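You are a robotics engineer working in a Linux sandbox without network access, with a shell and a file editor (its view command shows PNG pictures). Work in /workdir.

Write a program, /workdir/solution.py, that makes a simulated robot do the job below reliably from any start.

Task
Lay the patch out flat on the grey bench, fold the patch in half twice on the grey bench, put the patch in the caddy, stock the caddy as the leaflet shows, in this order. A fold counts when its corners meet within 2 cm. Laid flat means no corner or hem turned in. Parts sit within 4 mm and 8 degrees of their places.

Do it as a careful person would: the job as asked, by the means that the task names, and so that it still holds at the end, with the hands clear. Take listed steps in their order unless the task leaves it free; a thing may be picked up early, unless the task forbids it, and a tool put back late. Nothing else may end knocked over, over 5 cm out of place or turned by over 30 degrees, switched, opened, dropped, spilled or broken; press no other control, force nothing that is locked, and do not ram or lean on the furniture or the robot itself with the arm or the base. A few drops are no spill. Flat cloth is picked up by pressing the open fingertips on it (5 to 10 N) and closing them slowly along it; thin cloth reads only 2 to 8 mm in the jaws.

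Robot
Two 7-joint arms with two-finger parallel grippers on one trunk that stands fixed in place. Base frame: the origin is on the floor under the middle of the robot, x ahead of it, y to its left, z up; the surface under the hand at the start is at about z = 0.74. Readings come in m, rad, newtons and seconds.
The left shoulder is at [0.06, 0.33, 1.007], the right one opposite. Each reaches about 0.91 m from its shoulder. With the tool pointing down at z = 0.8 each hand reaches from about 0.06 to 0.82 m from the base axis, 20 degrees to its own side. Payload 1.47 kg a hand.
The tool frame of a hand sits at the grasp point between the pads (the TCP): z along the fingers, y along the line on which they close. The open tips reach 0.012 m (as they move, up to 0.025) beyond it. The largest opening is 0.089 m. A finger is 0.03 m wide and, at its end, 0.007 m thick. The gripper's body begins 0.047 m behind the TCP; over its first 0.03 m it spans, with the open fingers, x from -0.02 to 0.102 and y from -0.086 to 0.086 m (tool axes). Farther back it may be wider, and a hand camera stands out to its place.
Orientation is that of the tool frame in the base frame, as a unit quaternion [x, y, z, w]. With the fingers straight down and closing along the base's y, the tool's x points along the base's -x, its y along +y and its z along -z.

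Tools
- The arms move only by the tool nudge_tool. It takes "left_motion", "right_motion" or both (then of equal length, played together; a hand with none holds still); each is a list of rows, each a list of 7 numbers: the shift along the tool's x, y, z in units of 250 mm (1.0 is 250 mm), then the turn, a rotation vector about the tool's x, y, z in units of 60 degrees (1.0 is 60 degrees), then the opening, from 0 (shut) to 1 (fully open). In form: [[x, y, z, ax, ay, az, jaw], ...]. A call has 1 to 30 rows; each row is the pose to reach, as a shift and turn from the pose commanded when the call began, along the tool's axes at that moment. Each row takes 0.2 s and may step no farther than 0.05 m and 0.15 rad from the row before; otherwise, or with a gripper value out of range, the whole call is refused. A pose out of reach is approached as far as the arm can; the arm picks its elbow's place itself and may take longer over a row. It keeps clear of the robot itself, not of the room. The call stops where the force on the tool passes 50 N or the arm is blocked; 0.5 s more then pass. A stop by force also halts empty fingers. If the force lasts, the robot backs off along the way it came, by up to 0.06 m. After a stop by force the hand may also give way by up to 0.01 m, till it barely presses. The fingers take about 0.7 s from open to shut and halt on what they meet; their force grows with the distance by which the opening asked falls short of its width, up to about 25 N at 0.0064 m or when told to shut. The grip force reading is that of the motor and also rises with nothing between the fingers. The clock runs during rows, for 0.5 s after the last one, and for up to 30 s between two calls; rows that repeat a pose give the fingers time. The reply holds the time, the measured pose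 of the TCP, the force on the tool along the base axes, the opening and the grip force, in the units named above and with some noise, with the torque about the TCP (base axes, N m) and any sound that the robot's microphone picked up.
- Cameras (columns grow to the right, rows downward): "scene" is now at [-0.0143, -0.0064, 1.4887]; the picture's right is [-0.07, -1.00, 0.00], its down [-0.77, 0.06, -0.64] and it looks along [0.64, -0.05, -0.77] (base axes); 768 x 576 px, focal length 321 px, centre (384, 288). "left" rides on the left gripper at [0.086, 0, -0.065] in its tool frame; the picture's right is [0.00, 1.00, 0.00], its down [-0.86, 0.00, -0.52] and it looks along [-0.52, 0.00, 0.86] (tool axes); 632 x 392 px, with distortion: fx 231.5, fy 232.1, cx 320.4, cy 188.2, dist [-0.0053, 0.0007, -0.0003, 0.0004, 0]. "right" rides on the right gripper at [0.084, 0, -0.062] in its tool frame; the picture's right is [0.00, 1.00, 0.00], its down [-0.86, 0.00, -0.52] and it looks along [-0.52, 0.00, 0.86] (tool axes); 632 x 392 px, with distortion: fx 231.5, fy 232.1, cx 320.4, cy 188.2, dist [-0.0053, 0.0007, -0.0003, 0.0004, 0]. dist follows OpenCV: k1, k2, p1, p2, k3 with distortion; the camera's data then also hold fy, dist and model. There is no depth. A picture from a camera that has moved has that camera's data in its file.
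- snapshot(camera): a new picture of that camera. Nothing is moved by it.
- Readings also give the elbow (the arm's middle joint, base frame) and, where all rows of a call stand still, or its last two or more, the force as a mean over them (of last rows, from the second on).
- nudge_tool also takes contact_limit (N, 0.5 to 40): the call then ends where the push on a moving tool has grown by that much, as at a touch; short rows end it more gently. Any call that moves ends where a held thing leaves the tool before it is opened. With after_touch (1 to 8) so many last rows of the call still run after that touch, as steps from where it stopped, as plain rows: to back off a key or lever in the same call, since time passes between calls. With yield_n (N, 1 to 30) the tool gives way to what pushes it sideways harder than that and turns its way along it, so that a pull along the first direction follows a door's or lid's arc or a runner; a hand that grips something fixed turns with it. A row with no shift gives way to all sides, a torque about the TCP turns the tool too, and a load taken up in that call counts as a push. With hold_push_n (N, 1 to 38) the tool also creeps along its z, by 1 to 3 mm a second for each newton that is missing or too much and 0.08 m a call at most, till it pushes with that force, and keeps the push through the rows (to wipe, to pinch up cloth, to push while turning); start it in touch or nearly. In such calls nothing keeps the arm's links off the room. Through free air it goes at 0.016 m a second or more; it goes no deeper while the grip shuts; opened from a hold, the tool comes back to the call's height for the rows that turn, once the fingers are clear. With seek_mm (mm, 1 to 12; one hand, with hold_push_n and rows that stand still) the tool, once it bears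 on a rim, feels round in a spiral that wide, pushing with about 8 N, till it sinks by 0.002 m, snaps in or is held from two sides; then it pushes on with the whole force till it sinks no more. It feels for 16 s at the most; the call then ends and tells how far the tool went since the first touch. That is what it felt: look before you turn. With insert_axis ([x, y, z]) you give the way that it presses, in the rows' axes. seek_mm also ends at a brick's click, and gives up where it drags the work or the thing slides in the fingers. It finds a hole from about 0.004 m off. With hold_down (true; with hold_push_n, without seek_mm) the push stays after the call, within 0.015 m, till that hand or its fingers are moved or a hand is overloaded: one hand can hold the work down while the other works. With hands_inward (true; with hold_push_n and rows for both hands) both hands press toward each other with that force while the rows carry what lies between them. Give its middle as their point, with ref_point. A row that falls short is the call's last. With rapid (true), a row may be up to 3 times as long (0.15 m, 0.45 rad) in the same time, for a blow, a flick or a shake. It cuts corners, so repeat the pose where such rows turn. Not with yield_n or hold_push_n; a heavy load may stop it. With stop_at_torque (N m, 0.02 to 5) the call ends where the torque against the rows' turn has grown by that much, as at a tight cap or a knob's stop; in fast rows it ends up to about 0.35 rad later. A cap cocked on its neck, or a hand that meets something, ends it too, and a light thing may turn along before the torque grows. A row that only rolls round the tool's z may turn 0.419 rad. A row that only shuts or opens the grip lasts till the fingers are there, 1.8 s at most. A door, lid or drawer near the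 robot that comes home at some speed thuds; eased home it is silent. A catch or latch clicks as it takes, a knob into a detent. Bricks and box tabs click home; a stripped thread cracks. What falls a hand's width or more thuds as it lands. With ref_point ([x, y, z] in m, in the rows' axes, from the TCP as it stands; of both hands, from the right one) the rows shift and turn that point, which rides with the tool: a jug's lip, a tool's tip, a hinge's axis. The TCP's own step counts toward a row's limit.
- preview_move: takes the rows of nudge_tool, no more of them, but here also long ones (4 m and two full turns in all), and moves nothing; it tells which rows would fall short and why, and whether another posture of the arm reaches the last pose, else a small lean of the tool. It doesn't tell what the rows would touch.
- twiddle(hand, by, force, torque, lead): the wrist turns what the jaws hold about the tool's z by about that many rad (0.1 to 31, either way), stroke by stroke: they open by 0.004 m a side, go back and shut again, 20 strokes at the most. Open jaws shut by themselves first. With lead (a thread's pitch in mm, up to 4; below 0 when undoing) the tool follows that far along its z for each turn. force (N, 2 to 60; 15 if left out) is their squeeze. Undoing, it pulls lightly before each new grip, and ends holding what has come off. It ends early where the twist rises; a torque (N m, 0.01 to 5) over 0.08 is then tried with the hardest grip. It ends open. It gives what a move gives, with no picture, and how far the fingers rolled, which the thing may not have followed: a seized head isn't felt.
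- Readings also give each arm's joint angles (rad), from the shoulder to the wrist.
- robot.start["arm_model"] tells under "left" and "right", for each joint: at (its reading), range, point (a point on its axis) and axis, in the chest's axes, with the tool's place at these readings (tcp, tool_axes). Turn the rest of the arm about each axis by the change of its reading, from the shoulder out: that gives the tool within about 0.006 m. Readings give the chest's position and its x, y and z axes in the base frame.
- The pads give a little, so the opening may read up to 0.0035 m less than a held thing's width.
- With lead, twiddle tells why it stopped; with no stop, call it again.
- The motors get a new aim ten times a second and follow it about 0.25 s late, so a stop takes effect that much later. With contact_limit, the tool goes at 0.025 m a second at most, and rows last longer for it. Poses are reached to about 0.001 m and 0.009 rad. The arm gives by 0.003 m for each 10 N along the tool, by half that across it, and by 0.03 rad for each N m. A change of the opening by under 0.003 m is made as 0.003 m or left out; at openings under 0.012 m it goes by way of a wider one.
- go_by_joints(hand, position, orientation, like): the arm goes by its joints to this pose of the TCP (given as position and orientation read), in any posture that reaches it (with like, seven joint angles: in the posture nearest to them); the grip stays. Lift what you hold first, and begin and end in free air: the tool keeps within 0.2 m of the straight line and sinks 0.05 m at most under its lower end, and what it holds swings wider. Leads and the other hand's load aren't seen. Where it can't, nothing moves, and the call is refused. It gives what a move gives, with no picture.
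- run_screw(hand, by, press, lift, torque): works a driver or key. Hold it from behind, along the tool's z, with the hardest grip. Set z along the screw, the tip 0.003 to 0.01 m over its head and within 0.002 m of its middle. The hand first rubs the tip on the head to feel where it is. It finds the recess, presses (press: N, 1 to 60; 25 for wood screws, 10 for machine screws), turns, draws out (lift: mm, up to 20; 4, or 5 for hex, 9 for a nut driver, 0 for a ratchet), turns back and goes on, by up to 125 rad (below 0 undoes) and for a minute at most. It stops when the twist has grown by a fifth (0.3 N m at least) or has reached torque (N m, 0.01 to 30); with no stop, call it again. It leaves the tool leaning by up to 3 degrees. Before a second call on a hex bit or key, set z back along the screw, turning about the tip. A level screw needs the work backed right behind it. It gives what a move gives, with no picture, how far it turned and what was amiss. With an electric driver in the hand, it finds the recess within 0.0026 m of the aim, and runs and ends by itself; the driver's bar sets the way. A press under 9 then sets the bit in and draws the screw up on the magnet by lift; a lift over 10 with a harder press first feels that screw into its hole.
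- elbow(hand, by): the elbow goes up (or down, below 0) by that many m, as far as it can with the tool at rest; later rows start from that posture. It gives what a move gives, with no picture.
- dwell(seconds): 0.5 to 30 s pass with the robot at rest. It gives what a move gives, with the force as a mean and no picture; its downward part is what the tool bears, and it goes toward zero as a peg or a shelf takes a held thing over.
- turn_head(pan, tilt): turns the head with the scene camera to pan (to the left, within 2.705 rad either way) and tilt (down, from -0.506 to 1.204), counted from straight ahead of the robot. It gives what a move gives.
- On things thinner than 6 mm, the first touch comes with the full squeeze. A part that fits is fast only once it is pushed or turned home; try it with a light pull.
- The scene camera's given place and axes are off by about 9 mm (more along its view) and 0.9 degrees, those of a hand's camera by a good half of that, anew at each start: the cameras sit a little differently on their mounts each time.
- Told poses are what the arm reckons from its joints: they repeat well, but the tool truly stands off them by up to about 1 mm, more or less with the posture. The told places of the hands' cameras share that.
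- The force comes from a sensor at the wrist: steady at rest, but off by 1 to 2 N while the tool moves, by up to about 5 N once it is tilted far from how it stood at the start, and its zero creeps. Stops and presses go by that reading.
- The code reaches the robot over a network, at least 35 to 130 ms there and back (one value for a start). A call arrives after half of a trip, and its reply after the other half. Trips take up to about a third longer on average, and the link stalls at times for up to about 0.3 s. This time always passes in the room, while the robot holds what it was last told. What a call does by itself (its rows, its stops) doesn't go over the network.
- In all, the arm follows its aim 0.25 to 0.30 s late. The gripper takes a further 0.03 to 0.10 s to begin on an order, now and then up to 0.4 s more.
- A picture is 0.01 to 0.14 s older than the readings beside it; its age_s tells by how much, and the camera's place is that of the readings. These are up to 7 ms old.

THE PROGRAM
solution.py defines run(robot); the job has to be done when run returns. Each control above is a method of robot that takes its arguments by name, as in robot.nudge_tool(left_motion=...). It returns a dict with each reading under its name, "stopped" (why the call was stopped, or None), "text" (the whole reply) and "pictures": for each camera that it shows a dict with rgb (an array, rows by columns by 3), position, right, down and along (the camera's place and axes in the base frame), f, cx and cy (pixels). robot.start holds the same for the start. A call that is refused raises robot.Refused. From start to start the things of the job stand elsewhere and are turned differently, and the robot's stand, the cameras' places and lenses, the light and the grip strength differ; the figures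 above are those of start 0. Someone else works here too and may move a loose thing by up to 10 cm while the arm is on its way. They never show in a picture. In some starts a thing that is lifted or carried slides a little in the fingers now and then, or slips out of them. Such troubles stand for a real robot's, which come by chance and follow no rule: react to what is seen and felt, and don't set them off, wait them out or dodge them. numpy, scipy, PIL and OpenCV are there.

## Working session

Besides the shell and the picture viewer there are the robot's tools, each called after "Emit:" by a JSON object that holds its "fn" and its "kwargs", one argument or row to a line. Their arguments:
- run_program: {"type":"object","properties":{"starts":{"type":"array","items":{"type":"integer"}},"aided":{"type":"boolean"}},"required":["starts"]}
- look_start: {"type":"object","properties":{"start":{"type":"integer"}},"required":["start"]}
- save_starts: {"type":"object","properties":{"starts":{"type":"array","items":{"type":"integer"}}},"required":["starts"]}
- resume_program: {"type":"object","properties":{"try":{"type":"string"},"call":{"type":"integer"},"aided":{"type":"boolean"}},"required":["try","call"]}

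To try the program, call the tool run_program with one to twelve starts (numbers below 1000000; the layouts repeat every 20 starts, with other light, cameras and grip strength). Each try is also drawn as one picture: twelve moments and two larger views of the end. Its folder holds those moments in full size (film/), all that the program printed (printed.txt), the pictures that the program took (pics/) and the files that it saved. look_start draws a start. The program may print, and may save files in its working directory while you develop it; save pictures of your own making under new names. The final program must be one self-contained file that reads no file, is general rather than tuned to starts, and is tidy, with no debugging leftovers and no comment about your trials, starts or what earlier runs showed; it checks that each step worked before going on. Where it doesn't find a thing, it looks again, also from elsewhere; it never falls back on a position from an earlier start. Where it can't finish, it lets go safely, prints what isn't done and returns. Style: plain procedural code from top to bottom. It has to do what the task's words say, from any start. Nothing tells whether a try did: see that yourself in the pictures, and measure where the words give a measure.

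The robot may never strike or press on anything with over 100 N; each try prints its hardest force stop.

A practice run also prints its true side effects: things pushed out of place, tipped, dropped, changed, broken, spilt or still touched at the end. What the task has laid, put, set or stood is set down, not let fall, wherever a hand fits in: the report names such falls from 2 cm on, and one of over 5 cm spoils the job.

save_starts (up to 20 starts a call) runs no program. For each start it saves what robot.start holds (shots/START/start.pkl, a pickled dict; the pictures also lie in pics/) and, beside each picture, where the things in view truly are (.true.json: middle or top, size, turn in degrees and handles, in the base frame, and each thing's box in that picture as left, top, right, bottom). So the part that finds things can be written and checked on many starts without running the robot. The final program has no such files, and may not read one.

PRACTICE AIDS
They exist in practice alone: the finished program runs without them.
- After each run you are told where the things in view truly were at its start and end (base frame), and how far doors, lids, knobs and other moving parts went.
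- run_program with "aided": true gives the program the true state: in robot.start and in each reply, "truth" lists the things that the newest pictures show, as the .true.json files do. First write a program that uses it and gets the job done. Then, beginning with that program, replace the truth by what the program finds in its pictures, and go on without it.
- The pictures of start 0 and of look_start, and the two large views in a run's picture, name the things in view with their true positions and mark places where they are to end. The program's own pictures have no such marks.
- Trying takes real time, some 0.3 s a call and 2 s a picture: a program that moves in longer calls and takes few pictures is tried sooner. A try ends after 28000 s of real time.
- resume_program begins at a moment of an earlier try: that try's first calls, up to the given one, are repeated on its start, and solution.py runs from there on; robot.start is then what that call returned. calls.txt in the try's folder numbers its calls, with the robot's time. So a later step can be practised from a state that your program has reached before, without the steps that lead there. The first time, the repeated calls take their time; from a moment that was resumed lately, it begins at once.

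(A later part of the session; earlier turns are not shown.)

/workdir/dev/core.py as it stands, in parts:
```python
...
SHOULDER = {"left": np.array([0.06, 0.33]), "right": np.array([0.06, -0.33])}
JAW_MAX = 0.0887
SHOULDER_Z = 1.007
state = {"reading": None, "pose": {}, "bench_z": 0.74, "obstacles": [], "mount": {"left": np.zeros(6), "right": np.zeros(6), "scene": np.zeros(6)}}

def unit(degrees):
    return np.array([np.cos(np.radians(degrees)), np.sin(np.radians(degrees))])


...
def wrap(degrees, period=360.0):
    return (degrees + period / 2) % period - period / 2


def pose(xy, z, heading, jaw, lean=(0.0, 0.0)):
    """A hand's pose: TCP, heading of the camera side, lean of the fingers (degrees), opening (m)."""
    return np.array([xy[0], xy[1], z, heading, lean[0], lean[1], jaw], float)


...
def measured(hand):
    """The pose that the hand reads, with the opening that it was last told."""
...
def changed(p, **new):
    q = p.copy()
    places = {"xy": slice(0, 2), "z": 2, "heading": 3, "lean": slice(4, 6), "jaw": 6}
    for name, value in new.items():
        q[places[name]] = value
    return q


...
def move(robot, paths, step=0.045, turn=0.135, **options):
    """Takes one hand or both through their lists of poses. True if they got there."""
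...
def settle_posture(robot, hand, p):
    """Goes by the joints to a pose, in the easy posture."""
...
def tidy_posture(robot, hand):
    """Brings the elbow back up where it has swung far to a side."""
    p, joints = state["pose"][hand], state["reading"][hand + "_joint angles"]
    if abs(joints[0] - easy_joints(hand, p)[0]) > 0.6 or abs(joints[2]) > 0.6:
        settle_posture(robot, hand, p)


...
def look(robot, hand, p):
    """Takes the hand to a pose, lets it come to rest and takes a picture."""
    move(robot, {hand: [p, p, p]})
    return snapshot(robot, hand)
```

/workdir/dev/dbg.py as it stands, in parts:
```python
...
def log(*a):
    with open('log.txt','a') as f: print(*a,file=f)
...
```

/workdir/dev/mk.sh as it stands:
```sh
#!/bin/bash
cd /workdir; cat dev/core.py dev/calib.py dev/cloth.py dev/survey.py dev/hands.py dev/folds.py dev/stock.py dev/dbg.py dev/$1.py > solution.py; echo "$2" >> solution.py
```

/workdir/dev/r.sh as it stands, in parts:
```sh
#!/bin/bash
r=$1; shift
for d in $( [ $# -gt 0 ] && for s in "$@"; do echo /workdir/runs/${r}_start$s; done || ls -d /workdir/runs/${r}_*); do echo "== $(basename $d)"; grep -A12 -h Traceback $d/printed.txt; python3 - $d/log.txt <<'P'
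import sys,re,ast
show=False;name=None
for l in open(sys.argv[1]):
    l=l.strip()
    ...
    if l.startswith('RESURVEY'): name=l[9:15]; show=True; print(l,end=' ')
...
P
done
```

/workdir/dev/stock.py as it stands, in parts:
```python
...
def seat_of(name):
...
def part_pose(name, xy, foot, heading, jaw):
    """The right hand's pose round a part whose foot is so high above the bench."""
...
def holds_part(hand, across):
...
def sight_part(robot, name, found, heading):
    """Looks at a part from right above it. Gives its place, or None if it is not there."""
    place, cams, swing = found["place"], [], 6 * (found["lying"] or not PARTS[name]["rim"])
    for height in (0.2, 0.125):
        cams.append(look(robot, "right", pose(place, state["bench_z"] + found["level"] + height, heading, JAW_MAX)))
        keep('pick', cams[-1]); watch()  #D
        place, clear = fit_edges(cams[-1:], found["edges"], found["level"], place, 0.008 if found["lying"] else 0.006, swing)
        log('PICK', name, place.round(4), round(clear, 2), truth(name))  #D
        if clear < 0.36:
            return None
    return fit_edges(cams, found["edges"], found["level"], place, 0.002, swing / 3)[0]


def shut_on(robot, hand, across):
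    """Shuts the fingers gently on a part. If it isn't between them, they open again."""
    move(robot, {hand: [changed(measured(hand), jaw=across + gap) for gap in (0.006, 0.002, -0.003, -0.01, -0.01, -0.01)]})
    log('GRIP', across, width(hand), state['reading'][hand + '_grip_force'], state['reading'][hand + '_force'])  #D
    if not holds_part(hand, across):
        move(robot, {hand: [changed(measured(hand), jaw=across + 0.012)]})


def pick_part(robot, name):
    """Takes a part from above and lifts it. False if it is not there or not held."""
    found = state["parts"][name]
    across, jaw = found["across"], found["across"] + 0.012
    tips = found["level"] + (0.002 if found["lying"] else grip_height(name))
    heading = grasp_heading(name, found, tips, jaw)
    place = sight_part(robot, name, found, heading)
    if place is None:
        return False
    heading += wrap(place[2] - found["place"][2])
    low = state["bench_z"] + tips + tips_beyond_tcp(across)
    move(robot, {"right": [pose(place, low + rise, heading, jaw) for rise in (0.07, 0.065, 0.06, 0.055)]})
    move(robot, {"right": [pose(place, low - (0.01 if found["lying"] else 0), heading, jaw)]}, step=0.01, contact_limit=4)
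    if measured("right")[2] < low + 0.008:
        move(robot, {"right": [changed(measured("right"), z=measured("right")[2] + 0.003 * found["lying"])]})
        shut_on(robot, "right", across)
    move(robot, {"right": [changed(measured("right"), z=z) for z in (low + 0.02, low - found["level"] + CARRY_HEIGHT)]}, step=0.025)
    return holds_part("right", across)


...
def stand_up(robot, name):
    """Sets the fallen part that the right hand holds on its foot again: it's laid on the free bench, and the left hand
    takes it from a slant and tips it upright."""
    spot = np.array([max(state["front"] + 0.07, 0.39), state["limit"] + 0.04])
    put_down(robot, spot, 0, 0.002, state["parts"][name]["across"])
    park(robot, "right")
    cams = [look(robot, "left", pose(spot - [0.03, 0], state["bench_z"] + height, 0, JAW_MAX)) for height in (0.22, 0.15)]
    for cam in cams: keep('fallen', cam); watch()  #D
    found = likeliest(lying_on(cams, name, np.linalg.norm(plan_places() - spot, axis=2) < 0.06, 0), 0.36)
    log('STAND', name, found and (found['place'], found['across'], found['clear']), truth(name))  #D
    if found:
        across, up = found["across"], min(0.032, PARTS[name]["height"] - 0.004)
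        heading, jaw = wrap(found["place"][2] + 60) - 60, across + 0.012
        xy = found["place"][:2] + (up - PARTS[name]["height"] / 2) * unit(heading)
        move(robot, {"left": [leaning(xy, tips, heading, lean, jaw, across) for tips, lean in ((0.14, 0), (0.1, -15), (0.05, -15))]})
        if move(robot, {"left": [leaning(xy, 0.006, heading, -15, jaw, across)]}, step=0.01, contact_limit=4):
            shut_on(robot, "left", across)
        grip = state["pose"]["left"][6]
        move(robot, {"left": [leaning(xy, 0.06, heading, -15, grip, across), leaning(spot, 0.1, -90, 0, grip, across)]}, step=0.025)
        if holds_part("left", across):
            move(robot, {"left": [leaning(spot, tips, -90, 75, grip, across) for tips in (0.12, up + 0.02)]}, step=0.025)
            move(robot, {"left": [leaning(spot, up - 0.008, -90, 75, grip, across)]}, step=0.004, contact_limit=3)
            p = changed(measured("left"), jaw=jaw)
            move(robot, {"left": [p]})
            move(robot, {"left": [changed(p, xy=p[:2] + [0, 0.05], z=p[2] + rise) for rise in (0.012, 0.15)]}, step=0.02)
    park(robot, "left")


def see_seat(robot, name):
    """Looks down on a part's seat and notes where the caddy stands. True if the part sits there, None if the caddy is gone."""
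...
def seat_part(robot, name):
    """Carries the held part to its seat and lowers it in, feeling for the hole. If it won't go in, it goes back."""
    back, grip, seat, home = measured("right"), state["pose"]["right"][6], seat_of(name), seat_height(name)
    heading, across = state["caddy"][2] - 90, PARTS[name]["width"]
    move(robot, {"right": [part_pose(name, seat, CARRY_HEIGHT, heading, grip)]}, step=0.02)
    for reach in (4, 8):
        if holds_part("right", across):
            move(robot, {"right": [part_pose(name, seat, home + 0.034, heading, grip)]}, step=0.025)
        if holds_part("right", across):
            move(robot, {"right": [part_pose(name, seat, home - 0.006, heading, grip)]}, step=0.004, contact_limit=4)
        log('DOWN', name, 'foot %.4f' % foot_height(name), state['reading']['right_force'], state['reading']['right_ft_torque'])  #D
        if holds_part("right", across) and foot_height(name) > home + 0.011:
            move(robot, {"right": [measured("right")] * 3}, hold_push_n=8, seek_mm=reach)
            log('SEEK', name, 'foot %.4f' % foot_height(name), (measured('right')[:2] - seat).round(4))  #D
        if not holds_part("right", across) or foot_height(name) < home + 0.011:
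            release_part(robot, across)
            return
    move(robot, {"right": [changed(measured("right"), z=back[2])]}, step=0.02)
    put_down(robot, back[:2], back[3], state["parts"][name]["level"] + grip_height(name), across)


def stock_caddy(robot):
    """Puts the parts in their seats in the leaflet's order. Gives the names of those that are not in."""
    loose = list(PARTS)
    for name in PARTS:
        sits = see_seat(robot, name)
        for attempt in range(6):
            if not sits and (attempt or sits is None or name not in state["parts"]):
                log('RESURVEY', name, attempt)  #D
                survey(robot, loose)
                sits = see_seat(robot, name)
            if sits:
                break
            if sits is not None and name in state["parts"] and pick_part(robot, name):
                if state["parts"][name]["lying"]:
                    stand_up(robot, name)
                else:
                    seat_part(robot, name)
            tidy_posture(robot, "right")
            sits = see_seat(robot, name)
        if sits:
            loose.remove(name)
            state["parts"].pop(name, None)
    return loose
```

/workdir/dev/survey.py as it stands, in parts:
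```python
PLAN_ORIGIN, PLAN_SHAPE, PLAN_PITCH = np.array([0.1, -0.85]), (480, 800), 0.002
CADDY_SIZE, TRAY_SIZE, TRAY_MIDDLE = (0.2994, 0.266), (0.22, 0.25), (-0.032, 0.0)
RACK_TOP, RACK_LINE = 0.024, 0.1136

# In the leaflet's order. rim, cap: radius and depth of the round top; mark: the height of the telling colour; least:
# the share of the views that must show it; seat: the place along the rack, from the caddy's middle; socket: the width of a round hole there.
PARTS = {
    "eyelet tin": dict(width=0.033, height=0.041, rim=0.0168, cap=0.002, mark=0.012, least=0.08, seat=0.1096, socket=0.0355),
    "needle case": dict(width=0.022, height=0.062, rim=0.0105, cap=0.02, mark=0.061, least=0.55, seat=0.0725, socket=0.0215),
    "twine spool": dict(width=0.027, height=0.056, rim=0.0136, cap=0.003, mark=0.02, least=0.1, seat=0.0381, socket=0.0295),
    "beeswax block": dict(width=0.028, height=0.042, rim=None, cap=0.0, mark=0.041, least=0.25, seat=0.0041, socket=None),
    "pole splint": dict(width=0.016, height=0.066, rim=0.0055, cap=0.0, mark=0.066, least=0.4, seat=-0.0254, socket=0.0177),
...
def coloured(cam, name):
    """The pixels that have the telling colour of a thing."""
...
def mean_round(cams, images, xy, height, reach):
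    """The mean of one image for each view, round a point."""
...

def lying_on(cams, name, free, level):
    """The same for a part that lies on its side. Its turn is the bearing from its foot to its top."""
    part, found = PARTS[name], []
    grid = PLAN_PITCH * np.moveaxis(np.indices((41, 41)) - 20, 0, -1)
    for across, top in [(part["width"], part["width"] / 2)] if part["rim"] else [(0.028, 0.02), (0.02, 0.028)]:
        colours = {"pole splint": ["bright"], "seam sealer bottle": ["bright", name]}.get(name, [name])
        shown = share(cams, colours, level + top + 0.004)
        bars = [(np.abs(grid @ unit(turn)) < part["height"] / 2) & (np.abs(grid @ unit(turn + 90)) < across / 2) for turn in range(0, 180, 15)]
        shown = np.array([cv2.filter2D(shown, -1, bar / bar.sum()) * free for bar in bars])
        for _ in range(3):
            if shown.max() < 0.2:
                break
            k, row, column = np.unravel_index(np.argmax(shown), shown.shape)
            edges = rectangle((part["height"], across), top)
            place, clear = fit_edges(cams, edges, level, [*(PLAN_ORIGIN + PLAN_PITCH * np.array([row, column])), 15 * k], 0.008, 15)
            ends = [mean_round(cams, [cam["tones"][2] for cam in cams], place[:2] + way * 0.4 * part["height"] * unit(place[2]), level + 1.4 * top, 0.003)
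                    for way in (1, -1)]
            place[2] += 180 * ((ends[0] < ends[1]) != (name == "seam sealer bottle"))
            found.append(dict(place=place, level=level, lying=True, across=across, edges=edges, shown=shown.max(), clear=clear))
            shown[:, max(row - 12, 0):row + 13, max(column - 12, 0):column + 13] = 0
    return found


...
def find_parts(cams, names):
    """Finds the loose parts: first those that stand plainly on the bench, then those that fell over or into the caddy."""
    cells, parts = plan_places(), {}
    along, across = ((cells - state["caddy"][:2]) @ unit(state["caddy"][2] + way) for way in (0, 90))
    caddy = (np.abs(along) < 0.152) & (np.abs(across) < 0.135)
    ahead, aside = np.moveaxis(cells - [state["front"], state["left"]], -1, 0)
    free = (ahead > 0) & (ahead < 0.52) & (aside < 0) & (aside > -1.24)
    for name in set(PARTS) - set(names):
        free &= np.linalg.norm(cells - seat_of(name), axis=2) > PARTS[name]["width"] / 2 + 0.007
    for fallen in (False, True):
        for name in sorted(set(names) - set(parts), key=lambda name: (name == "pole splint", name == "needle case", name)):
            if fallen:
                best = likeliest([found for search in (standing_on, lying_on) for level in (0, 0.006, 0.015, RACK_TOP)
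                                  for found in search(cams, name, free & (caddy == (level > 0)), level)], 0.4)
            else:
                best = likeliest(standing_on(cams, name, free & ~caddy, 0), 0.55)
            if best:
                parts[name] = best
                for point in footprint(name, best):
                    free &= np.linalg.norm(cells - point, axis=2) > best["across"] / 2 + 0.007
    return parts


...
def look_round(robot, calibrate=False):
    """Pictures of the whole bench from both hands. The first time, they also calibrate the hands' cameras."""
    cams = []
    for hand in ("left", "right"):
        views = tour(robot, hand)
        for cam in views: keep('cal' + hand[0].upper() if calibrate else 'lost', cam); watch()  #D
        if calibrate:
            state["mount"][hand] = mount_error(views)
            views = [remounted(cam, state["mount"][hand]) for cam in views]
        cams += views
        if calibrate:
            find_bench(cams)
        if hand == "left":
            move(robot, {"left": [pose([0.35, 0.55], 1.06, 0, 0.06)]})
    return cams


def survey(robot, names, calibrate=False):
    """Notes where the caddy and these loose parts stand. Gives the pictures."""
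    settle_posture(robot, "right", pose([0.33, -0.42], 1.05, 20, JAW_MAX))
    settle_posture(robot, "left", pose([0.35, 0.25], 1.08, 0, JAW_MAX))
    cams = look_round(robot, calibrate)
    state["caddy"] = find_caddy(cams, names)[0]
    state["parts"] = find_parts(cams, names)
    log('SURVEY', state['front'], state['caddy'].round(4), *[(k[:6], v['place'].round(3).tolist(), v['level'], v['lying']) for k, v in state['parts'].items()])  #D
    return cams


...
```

View /tmp/m.png

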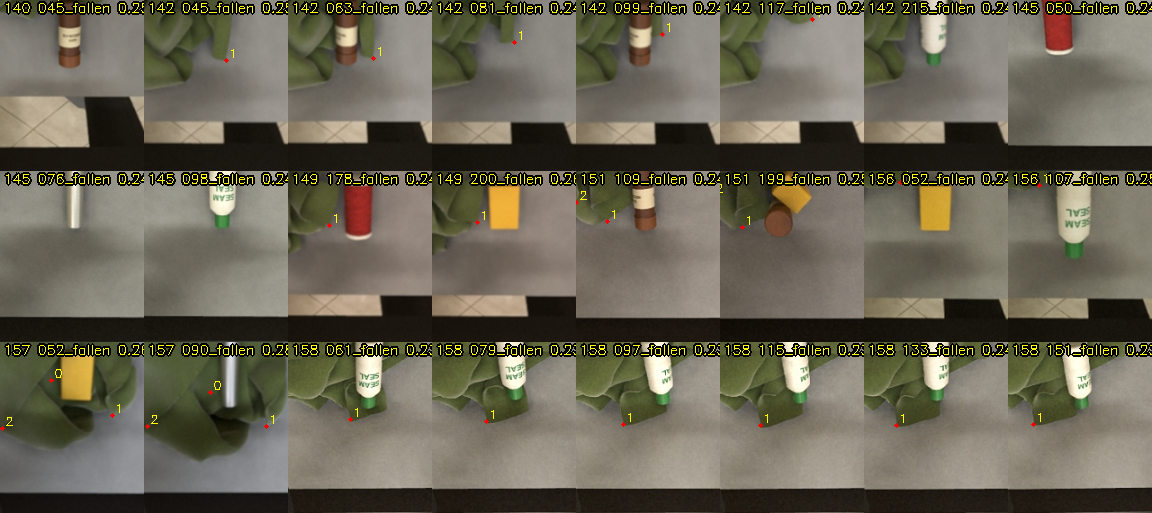

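```bash
cd /workdir/dev; grep -h "PICK eyelet" ../runs/051_start149/log.txt ../runs/051_start151/log.txt | sed -E "s/\{'name.*'centre': (\[[^]]*\]).*/\1/" | cut -c1-120 | sed -n '3,8p;12,18p'; grep -h "STAND" ../runs/051_start156/log.txt | cut -c1-130; grep -h -A6 "PICK eyelet" ../runs/051_start151/log.txt | grep -v "PIC\|MOVED" | cut -c1-140 | sed -n '16,24p'
```

```text
PICK eyelet tin [ 0.6234 -0.0557  0.    ] 0.41 [0.62, -0.048, 0.757]
PICK eyelet tin [ 0.6245 -0.0599  0.    ] 0.36 [0.62, -0.048, 0.757]
PICK eyelet tin [ 6.28400e-01 -4.90000e-02  9.46298e+01] 0.42 [0.626, -0.046, 0.757]
PICK eyelet tin [ 6.31600e-01 -4.71000e-02  8.96378e+01] 0.36 [0.626, -0.046, 0.757]
PICK eyelet tin [ 6.266000e-01 -4.810000e-02  1.043355e+02] 0.38 [0.626, -0.046, 0.757]
PICK eyelet tin [ 6.29900e-01 -4.69000e-02  9.58335e+01] 0.39 [0.626, -0.046, 0.757]
PICK eyelet tin [ 6.3870e-01 -4.6300e-02  9.0177e+01] 0.35 [0.635, -0.044, 0.757]
PICK eyelet tin [ 6.3850e-01 -4.7400e-02  8.7972e+01] 0.42 [0.635, -0.044, 0.757]
PICK eyelet tin [ 6.3880e-01 -4.6100e-02  9.0252e+01] 0.36 [0.635, -0.044, 0.757]
PICK eyelet tin [ 0.2769 -0.1306  0.    ] 0.81 [0.277, -0.131, 0.76]
PICK eyelet tin [ 0.277  -0.1308  0.    ] 0.78 [0.277, -0.131, 0.76]
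PICK eyelet tin [ 0.2815 -0.124   0.    ] 0.08 [0.375, -0.457, 0.763]
PICK eyelet tin [  0.378   -0.4625 258.984 ] 0.58 [0.375, -0.457, 0.763]
STAND beeswax block (array([ 0.38946133,  0.11032   , -0.135     ]), 0.028, np.float64(0.7182732688056098)) {'name': 'beeswax bloc
STAND seam sealer bottle (array([ 0.39279467,  0.11173867, -0.135     ]), 0.024, np.float64(0.504756768544515)) {'name': 'seam sea
 226.0 (  321)  r [0.3785, -0.4625, 0.8357] [-102.0, 0.0, 0.0] F[-0.3, 0.0, 0.0] w0.0451 g0.0 q[1.1, -1.3, -1.4, 2.6, -1.2, 1.4, 2.3]
 228.3 (  323) stopped in row 5 (right hand): the force on the tool changed by as much as was asked; the commanded pose now lies on the row'
 229.7 (  326)  r [0.3775, -0.4631, 0.8621] [-101.0, 0.0, 0.0] F[-0.1, -0.4, -0.4] w0.0451 g0.1 q[1.1, -1.3, -1.3, 2.5, -1.2, 1.5, 2.2]
 232.4 (  328)  r [0.3782, -0.4628, 0.8609] [-101.0, 0.0, 0.0] F[-0.4, -0.3, -0.2] w0.0451 g0.0 q[-0.6, -0.3, 0.2, 2.6, 0.1, 0.8, 1.3]
 234.4 (  331)  r [0.5397, -0.3707, 0.8852] [-90.0, -0.0, 0.0] F[-0.1, 0.0, -0.3] w0.0883 g0.0 q[-0.5, 0.2, 0.4, 2.1, -0.1, 0.9, 1.5]
--
 310.5 (  437)  r [0.3777, -0.4652, 0.8803] [-97.0, 0.0, 0.0] F[0.2, -0.3, 0.1] w0.0888 g0.0 q[1.1, -1.3, -1.2, 2.5, -1.1, 1.5, 2.2]
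 312.0 (  440)  r [0.3765, -0.4667, 0.8354] [-101.0, 0.0, 0.0] F[0.4, 0.0, -0.1] w0.0448 g0.1 q[1.1, -1.3, -1.4, 2.5, -1.2, 1.5, 2.3]
 314.3 (  443) stopped in row 5 (right hand): the force on the tool changed by as much as was asked; the commanded pose now lies on the row'
```

```bash
cd /workdir/dev; python3 - <<'E'
def sub(f,*pairs):
    s=open(f).read()
    for a,b in pairs:
        assert s.count(a)==1,(f,a,s.count(a))
        s=s.replace(a,b)
    open(f,'w').write(s)
sub('survey.py',
('''            ends = [mean_round(cams, [cam["tones"][2] for cam in cams], place[:2] + way * 0.4 * part["height"] * unit(place[2]), level + 1.4 * top, 0.003)
                    for way in (1, -1)]
            place[2] += 180 * ((ends[0] < ends[1]) != (name == "seam sealer bottle"))
''','''            ends = [mean_round(cams, signs, place[:2] + way * 0.4 * part["height"] * unit(place[2]), level + 1.4 * top, 0.006) for way in (1, -1)]
            place[2] += 180 * (ends[0] < ends[1])
'''),
('''    grid = PLAN_PITCH * np.moveaxis(np.indices((41, 41)) - 20, 0, -1)
''','''    grid, signs = PLAN_PITCH * np.moveaxis(np.indices((41, 41)) - 20, 0, -1), [top_sign(cam, name) for cam in cams]
'''),
('''def lying_on(''','''def top_sign(cam, name):
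    """An image of what a part has more of at its top than at its foot."""
    telling = coloured(cam, name)
    return {"eyelet tin": ~telling, "seam sealer bottle": telling}.get(name, telling * (cam["tones"][2] + 3))


def lying_on('''),
('''    caddy = (np.abs(along) < 0.152) & (np.abs(across) < 0.135)
''','''    bench = (np.abs(along) > 0.152) | (np.abs(across) > 0.135)
    tray, rack = ~bench & (along < 0.075), ~bench & (along > 0.075)
'''),
('''    free = (ahead > 0) & (ahead < 0.52) & (aside < 0) & (aside > -1.24)
    for name in set(PARTS) - set(names):
        free &= np.linalg.norm(cells - seat_of(name), axis=2) > PARTS[name]["width"] / 2 + 0.007
''','''    free = (ahead > 0) & (ahead < 0.5) & (aside < 0) & (aside > -1.24) & (np.linalg.norm(cells - SHOULDER["right"], axis=2) < 0.74)
    for place in [seat_of(name) for name in set(PARTS) - set(names)] + state["mistaken"]:
        free &= np.linalg.norm(cells - place, axis=2) > 0.024
'''),
('''for level in (0, 0.006, 0.015, RACK_TOP)
                                  for found in search(cams, name, free & (caddy == (level > 0)), level)], 0.4)''',
'''for level, where in
                                  ((0, bench), (0.006, ~bench), (0.016, tray), (RACK_TOP, rack))
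                                  for found in search(cams, name, free & where, level)], 0.4)'''),
('free & ~caddy, 0), 0.55)','free & bench, 0), 0.55)'),
('''        if hand == "left":
            move(robot, {"left": [pose([0.35, 0.55], 1.06, 0, 0.06)]})
''','''        settle_posture(robot, hand, REST[hand])
'''),
('''    settle_posture(robot, "right", pose([0.33, -0.42], 1.05, 20, JAW_MAX))
    settle_posture(robot, "left", pose([0.35, 0.25], 1.08, 0, JAW_MAX))
    cams = look_round(robot, calibrate)
''','''    cams = look_round(robot, calibrate)
'''),
('''    cams = []
    for hand in ("left", "right"):
        views''','''    cams = []
    settle_posture(robot, "right", REST["right"])
    settle_posture(robot, "left", pose([0.35, 0.25], 1.08, 0, JAW_MAX))
    for hand in ("left", "right"):
        views'''),
('''RACK_TOP, RACK_LINE = 0.024, 0.1136
''','''RACK_TOP, RACK_LINE = 0.024, 0.1136
REST = {"left": pose([0.35, 0.55], 1.06, 0, JAW_MAX), "right": pose([0.33, -0.42], 1.05, 20, JAW_MAX)}
'''))
sub('core.py',('"obstacles": [], ','"obstacles": [], "mistaken": [], "held_x": 0.0,\n         '))
sub('stock.py',
('''    for height in (0.2, 0.125):
        cams.append(look(robot, "right", pose(place, state["bench_z"] + found["level"] + height, heading, JAW_MAX)))
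''','''    for height in (0.2, 0.125):
        over = pose(place[:2] - 0.06 * found["lying"] * unit(heading), state["bench_z"] + found["level"] + height, heading, JAW_MAX)
        if not cams:
            move(robot, {"right": [over]})
            tidy_posture(robot, "right")
        cams.append(look(robot, "right", over))
'''),
('''    across, jaw = found["across"], found["across"] + 0.012
''','''    across, jaw = found["across"], found["across"] + (0.024 if found["lying"] else 0.012)
'''),
('''    if place is None:
        return False
    heading +=''','''    if place is None:
        state["mistaken"] += [found["place"][:2]] * found["lying"]
        return False
    heading +='''),
('spot - [0.03, 0]','spot - [0.06, 0]'),
('wrap(found["place"][2] + 60) - 60, across + 0.012','wrap(found["place"][2] + 60) - 60, across + 0.024'),
('''        move(robot, {hand: [changed(measured(hand), jaw=across + 0.012)]})


def pick''','''        move(robot, {hand: [changed(measured(hand), jaw=jaw)]})


def pick'''),
('''    move(robot, {hand: [changed(measured(hand), jaw=across + gap) for gap in (0.006, 0.002, -0.003, -0.01, -0.01, -0.01)]})
''','''    jaw = state["pose"][hand][6]
    move(robot, {hand: [changed(measured(hand), jaw=opening) for opening in [*np.arange(jaw - 0.005, across - 0.006, -0.005)] + [across - 0.01] * 3]})
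'''),
('''        if holds_part("right", across):
            move(robot, {"right": [part_pose(name, seat, home + 0.034, heading, grip)]}, step=0.025)
        if holds_part("right", across):
            move(robot, {"right": [part_pose(name, seat, home - 0.006, heading, grip)]}, step=0.004, contact_limit=4)
''','''        if holds_part("right", across):
            move(robot, {"right": [part_pose(name, seat, home + 0.068, heading, grip)]}, step=0.025)
        if holds_part("right", across):
            move(robot, {"right": [part_pose(name, seat, home - 0.006, heading, grip)]}, step=0.004, contact_limit=4)
'''),
)
s=open('stock.py').read()
a=s.index('def stock_caddy')
s=s[:a]+'''def stock_part(robot, name, loose):
    """Puts one part in its seat and sees that it sits there. Where it is not as expected, the bench is surveyed anew."""
    sits = see_seat(robot, name)
    for attempt in range(5):
        if not sits and (attempt or sits is None or name not in state["parts"]):
            log('RESURVEY', name, attempt)  #D
            survey(robot, loose)
            sits = see_seat(robot, name)
        if sits:
            break
        if sits is not None and name in state["parts"] and pick_part(robot, name):
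            if state["parts"][name]["lying"]:
                stand_up(robot, name)
            else:
                seat_part(robot, name)
        tidy_posture(robot, "right")
        sits = see_seat(robot, name)
    return sits


def stock_caddy(robot):
    """Puts the parts in their seats in the leaflet's order. Gives the names of those that are not in."""
    loose = list(PARTS)
    while loose and stock_part(robot, loose[0], loose):
        state["parts"].pop(loose.pop(0), None)
    return loose
'''
s=s.replace('home + 0.068','home + 0.034 + 0.03 * (name != "patch tape roll" and reach == 4)') if False else s
open('stock.py','w').write(s)
E
grep -n "0.068" stock.py
```

```text
192:            move(robot, {"right": [part_pose(name, seat, home + 0.068, heading, grip)]}, step=0.025)
```

```bash
cd /workdir/dev; wc -l *.py | tail -50; cat mk.sh; cat core.py calib.py
```

```text
    30 exp13.py
    33 exp14.py
    37 exp15.py
    39 exp16.py
    11 exp17.py
    37 exp18.py
    18 exp19.py
    26 exp2.py
    24 exp20.py
    12 exp21.py
    15 exp22.py
    25 exp23.py
    42 exp24.py
    13 exp25.py
     6 exp26.py
    23 exp27.py
    20 exp28.py
    21 exp3.py
    19 exp4.py
    26 exp5.py
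    33 exp6.py
    35 exp7.py
    31 exp8.py
    34 exp9.py
   173 folds.py
   128 folds_038.py
   131 folds_039.py
   124 folds_040.py
   139 folds_041.py
   131 folds_042.py
   180 folds_046.py
   173 folds_050.py
   317 hands.py
   369 hands_030.py
    20 ik.py
    18 kin.py
    24 km.py
     7 last.py
     5 lib.py
    15 mont.py
    22 rack.py
     9 seq.py
   231 stock.py
   149 stock_049.py
   277 survey.py
   175 survey_0.py
    25 t_cal.py
     5 t_edge.py
    13 wipe_old.py
  4382 total
#!/bin/bash
cd /workdir; cat dev/core.py dev/calib.py dev/cloth.py dev/survey.py dev/hands.py dev/folds.py dev/stock.py dev/dbg.py dev/$1.py > solution.py; echo "$2" >> solution.py
import numpy as np
import cv2
from scipy import ndimage, optimize, sparse
from scipy.spatial.transform import Rotation

SHOULDER = {"left": np.array([0.06, 0.33]), "right": np.array([0.06, -0.33])}
JAW_MAX = 0.0887
SHOULDER_Z = 1.007
state = {"reading": None, "pose": {}, "bench_z": 0.74, "obstacles": [], "mistaken": [], "held_x": 0.0,
         "mount": {"left": np.zeros(6), "right": np.zeros(6), "scene": np.zeros(6)}}


def unit(degrees):
    return np.array([np.cos(np.radians(degrees)), np.sin(np.radians(degrees))])


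def bearing(v):
    return np.degrees(np.arctan2(v[1], v[0]))


def wrap(degrees, period=360.0):
    return (degrees + period / 2) % period - period / 2


def pose(xy, z, heading, jaw, lean=(0.0, 0.0)):
    """A hand's pose: TCP, heading of the camera side, lean of the fingers (degrees), opening (m)."""
    return np.array([xy[0], xy[1], z, heading, lean[0], lean[1], jaw], float)


def rotation(p):
    tip = Rotation.from_rotvec([p[5], -p[4], 0.0], degrees=True)
    return tip * Rotation.from_euler("xz", [180.0, p[3]], degrees=True)


def azimuth(hand, xy):
    return bearing(np.asarray(xy[:2]) - SHOULDER[hand])


def measured(hand):
    """The pose that the hand reads, with the opening that it was last told."""
    reading, told = state["reading"], state["pose"][hand]
    turn = Rotation.from_quat(reading[hand + "_orientation"])
    z = turn.apply([0, 0, 1.0])
    lean = np.degrees(np.arccos(np.clip(-z[2], -1, 1))) * z[:2] / max(np.hypot(z[0], z[1]), 1e-9)
    x = (Rotation.from_rotvec([-lean[1], lean[0], 0.0], degrees=True) * turn).apply([1.0, 0, 0])
    return np.array([*reading[hand + "_position"], told[3] + wrap(bearing(x) - told[3]), *lean, told[6]])


def begin(robot):
    """Notes how the hands stand at the start. The last joint tells how far each has turned round."""
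    state["reading"] = robot.start
    state['truth'] = robot.start.get('truth')  #D
    for hand, sign in (("left", -1), ("right", 1)):
        place, roll = robot.start[hand + "_position"], np.degrees(robot.start[hand + "_joint angles"][6])
        state["pose"][hand] = pose(place, 0, azimuth(hand, place) - sign * roll, robot.start[hand + "_gripper_width"])
        if robot.start[hand + '_grip_force'] > 10: state['pose'][hand][6] = 0.0  #D
        state["pose"][hand] = measured(hand)


def changed(p, **new):
    q = p.copy()
    places = {"xy": slice(0, 2), "z": 2, "heading": 3, "lean": slice(4, 6), "jaw": 6}
    for name, value in new.items():
        q[places[name]] = value
    return q


def rows_for(hand, poses):
    here = measured(hand)
    back = rotation(here).inv()
    return [[*(back.apply(p[:3] - here[:3]) / 0.25), *((back * rotation(p)).as_rotvec(degrees=True) / 60),
             float(np.clip(p[6] / JAW_MAX, 0, 1))] for p in poses]


def move(robot, paths, step=0.045, turn=0.135, **options):
    """Takes one hand or both through their lists of poses. True if they got there."""
    paths = {hand: [measured(hand)] + list(path) for hand, path in paths.items()}
    fine = {hand: [] for hand in paths}
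    for k in range(1, len(next(iter(paths.values())))):
        count = 1
        for path in paths.values():
            d = path[k] - path[k - 1]
            angle = np.radians(np.hypot(d[4], d[5]) + abs(d[3]))
            count = max(count, int(np.ceil(max(np.linalg.norm(d[:3]) / step, angle / turn))))
        for hand, path in paths.items():
            fine[hand] += [path[k - 1] + (path[k] - path[k - 1]) * (i + 1) / count for i in range(count)]
    total = len(next(iter(fine.values())))
    for first in range(0, total, 30):
        rows = {hand + "_motion": rows_for(hand, poses[first:first + 30]) for hand, poses in fine.items()}
        state["reading"] = robot.nudge_tool(**rows, **options)
        for hand, poses in fine.items():
            state["pose"][hand] = poses[first:first + 30][-1]
        trace(paths)  #D
        if state["reading"]["stopped"] or "out of reach" in state["reading"]["text"]:
            return False
    return True


def tips_beyond_tcp(jaw):
    return np.sqrt(0.0547 ** 2 - (jaw / 2 - 0.0085) ** 2) - 0.0295


def easy_joints(hand, p):
    """Joint angles near to those that hold a pose with the elbow up and the wrist's turn in mid range."""
    sign, az = -1 if hand == "left" else 1, azimuth(hand, p)
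    return [sign * float(np.radians(az)), -0.1, 0.0, 1.95, 0.0, 1.3, -sign * float(np.radians(p[3] - az))]


def settle_posture(robot, hand, p):
    """Goes by the joints to a pose, in the easy posture."""
    try:
        state["reading"] = robot.go_by_joints(hand=hand, position=p[:3].tolist(), orientation=rotation(p).as_quat().tolist(),
                                              like=easy_joints(hand, p))
        state["pose"][hand] = changed(p, jaw=state["pose"][hand][6])
        trace([hand])  #D
    except robot.Refused:
        log('REFUSED', hand)  #D
        move(robot, {hand: [p]})


def tidy_posture(robot, hand):
    """Brings the elbow back up where it has swung far to a side."""
    p, joints = state["pose"][hand], state["reading"][hand + "_joint angles"]
    if abs(joints[0] - easy_joints(hand, p)[0]) > 0.6 or abs(joints[2]) > 0.6:
        settle_posture(robot, hand, p)


def project(cam, points):
    d = np.asarray(points, float) - cam["position"]
    depth = np.maximum(d @ cam["along"], 1e-3)
    x, y = d @ cam["right"] / depth, d @ cam["down"] / depth
    if "dist" in cam:
        k1, k2, p1, p2, _ = cam["dist"]
        r2 = np.minimum(x * x + y * y, 4.0)
        gain = 1 + k1 * r2 + k2 * r2 * r2
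        x, y = (x * gain + 2 * p1 * x * y + p2 * (r2 + 2 * x * x), y * gain + 2 * p2 * x * y + p1 * (r2 + 2 * y * y))
    return np.stack([cam["cx"] + cam["f"] * x, cam["cy"] + cam.get("fy", cam["f"]) * y], -1)


def plan_view(cam, origin, shape, pitch, z, image=None):
    """The picture as seen on the level plane z: rows run along the base's x, columns along its y."""
    x, y = np.meshgrid(origin[0] + pitch * np.arange(shape[0]), origin[1] + pitch * np.arange(shape[1]), indexing="ij")
    uv = project(cam, np.stack([x, y, np.full(x.shape, z)], -1)).astype(np.float32)
    return cv2.remap(cam["rgb"] if image is None else image, uv[..., 0], uv[..., 1], cv2.INTER_LINEAR)


def snapshot(robot, camera):
    reply = robot.snapshot(camera=camera)
    state["truth"] = reply.get("truth")  #D
    return remounted(reply["pictures"][camera], state["mount"][camera])


def wrist_span(hand, p):
    """How far the wrist stands from the shoulder at this pose."""
    z = rotation(p).apply([0, 0, 1.0])
    v = p[:3] - 0.247 * z - [*SHOULDER[hand], SHOULDER_Z]
    return np.hypot(v @ z, np.linalg.norm(np.cross(v, z)) - 0.076)


def brushes_parts(p):
    """Whether the gripper's body would touch the top of a part that stands on the bench."""
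    for place, radius, top in state["obstacles"]:
        x, y, z = rotation(p).inv().apply([*place, state["bench_z"] + top] - p[:3])
        if -0.03 - radius < x < 0.11 + radius and abs(y) < 0.09 + radius and z < -0.04:
            return True
    return False


def tips_at(hand, xy, height, heading, jaw, lean=(0.0, 0.0), level=False):
    """The pose with the fingertips over xy, so high above the bench. The hand leans as far as its reach and the parts
    ask; with level, only in the way that keeps both tips equally high."""
    out, best = unit(heading if level else azimuth(hand, xy)), None
    most = 16 if height < 0.1 else 36
    for extra in sorted(range(-60, 62, 2), key=abs):
        p = pose(xy, state["bench_z"] + height, heading, jaw, np.asarray(lean) + extra * out)
        x, y, z = rotation(p).as_matrix().T
        p[:3] -= tips_beyond_tcp(jaw) * z
        p[2] += 0.015 * abs(x[2]) + (jaw / 2 + 0.007) * abs(y[2])
        cramped = 0.27 - np.linalg.norm((p[:3] - 0.247 * z)[:2] - SHOULDER[hand])
        fault = 10 * max(wrist_span(hand, p) - 0.632, 0) + max(cramped, 0) + 0.05 * brushes_parts(p) + (-x[2] > np.sin(np.radians(most)))
        if best is None or fault < best[0] - 0.002:
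            best = fault, p
        if fault == 0:
            break
    return best[1]


def look(robot, hand, p):
    """Takes the hand to a pose, lets it come to rest and takes a picture."""
    move(robot, {hand: [p, p, p]})
    return snapshot(robot, hand)


def rays(cam, uv):
    """Unit rays through pixels, in the camera's own axes (right, down, along)."""
    matrix = np.array([[cam["f"], 0, cam["cx"]], [0, cam.get("fy", cam["f"]), cam["cy"]], [0, 0, 1.0]])
    xy = cv2.undistortPoints(np.asarray(uv, float).reshape(-1, 1, 2), matrix, np.asarray(cam.get("dist", np.zeros(5)), float))
    v = np.column_stack([xy.reshape(-1, 2), np.ones(len(xy))])
    return v / np.linalg.norm(v, axis=1, keepdims=True)


def axes(cam):
    return np.array([cam["right"], cam["down"], cam["along"]])


def on_level(cam, uv, z):
    """Where the rays through pixels meet the level z."""
    directions = rays(cam, uv) @ axes(cam)
    return cam["position"][:2] + directions[:, :2] * (z - cam["position"][2]) / directions[:, 2:]


def remounted(cam, error):
    """The camera's data with the error of its mount (shift and turn, in its own axes) taken out."""
    right, down, along = Rotation.from_rotvec(error[3:]).as_matrix().T @ axes(cam)
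    return dict(cam, position=cam["position"] + error[:3] @ axes(cam), right=right, down=down, along=along)


def meeting_points(places, directions, track, count):
    """For each track, the point nearest to all of its rays."""
    across = np.eye(3) - directions[:, :, None] * directions[:, None, :]
    lhs, rhs = np.tile(1e-9 * np.eye(3), (count, 1, 1)), np.zeros((count, 3))
    np.add.at(lhs, track, across)
    np.add.at(rhs, track, np.einsum("nij,nj->ni", across, places))
    return np.linalg.solve(lhs, rhs[..., None])[..., 0]


def mount_error(cams):
    """Finds how a hand camera sits off its told mount: the rays to a feature from all views must meet."""
    sift, view, ray, looks = cv2.SIFT_create(1500, contrastThreshold=0.012, enable_precise_upscale=True), [], [], []
    for k, cam in enumerate(cams):
        points, look = sift.detectAndCompute(cv2.cvtColor(cam["rgb"], cv2.COLOR_RGB2GRAY), None)
        small = [n for n, p in enumerate(points) if p.size < 10]
        view += [k] * len(small)
        ray.append(rays(cam, [points[n].pt for n in small]))
        looks.append(np.sqrt(look[small] / look[small].sum(1, keepdims=True)))
    view, ray, first = np.array(view), np.vstack(ray), np.cumsum([0] + [len(look) for look in looks])
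    pairs = np.array([(first[i] + a.queryIdx, first[j] + a.trainIdx) for i in range(len(cams)) for j in range(i)
                      for a, b in cv2.BFMatcher().knnMatch(looks[i], looks[j], k=2) if a.distance < 0.82 * b.distance])

    def misses(error, seen, track):
        views = [remounted(cam, error) for cam in cams]
        places = np.array([v["position"] for v in views])[view[seen]]
        directions = np.einsum("nk,nkl->nl", ray[seen], np.array([axes(v) for v in views])[view[seen]])
        reach = meeting_points(places, directions, track, track.max() + 1)[track] - places
        depth = np.maximum(np.sum(reach * directions, 1), 1e-3)
        return cams[0]["f"] * (reach / depth[:, None] - directions), depth

    def worst(error, seen, track):
        miss, depth = misses(error, seen, track)
        size = np.where((depth > 0.12) & (depth < 2.5), np.linalg.norm(miss, axis=1), np.inf)
        return ndimage.maximum(size, track, track)

    error, prior = np.zeros(6), np.array([0.005] * 3 + [0.008] * 3)
    for gate, scale in ((8.0, 1.0), (2.0, 0.4), (0.9, 0.2), (0.7, 0.2)):
        good = pairs[worst(error, pairs.ravel(), np.arange(pairs.size) // 2)[::2] < gate]
        graph = sparse.coo_matrix((np.ones(len(good)), good.T), (len(view), len(view)))
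        seen = np.unique(good)
        track = np.unique(sparse.csgraph.connected_components(graph, directed=False)[1][seen], return_inverse=True)[1]
        fits = worst(error, seen, track) < 2 * gate
        seen, track = seen[fits], np.unique(track[fits], return_inverse=True)[1]
        fit = optimize.least_squares(lambda e: np.r_[misses(e, seen, track)[0].ravel(), 0.1 * e / prior], error,
                                     x_scale=prior, loss="cauchy", f_scale=scale, max_nfev=30)
        error = fit.x
    log('mount', np.round(1000*error,1), len(seen), np.round(250*np.sqrt(np.diag(np.linalg.inv(fit.jac.T@fit.jac))),2))  #D
    return error
```

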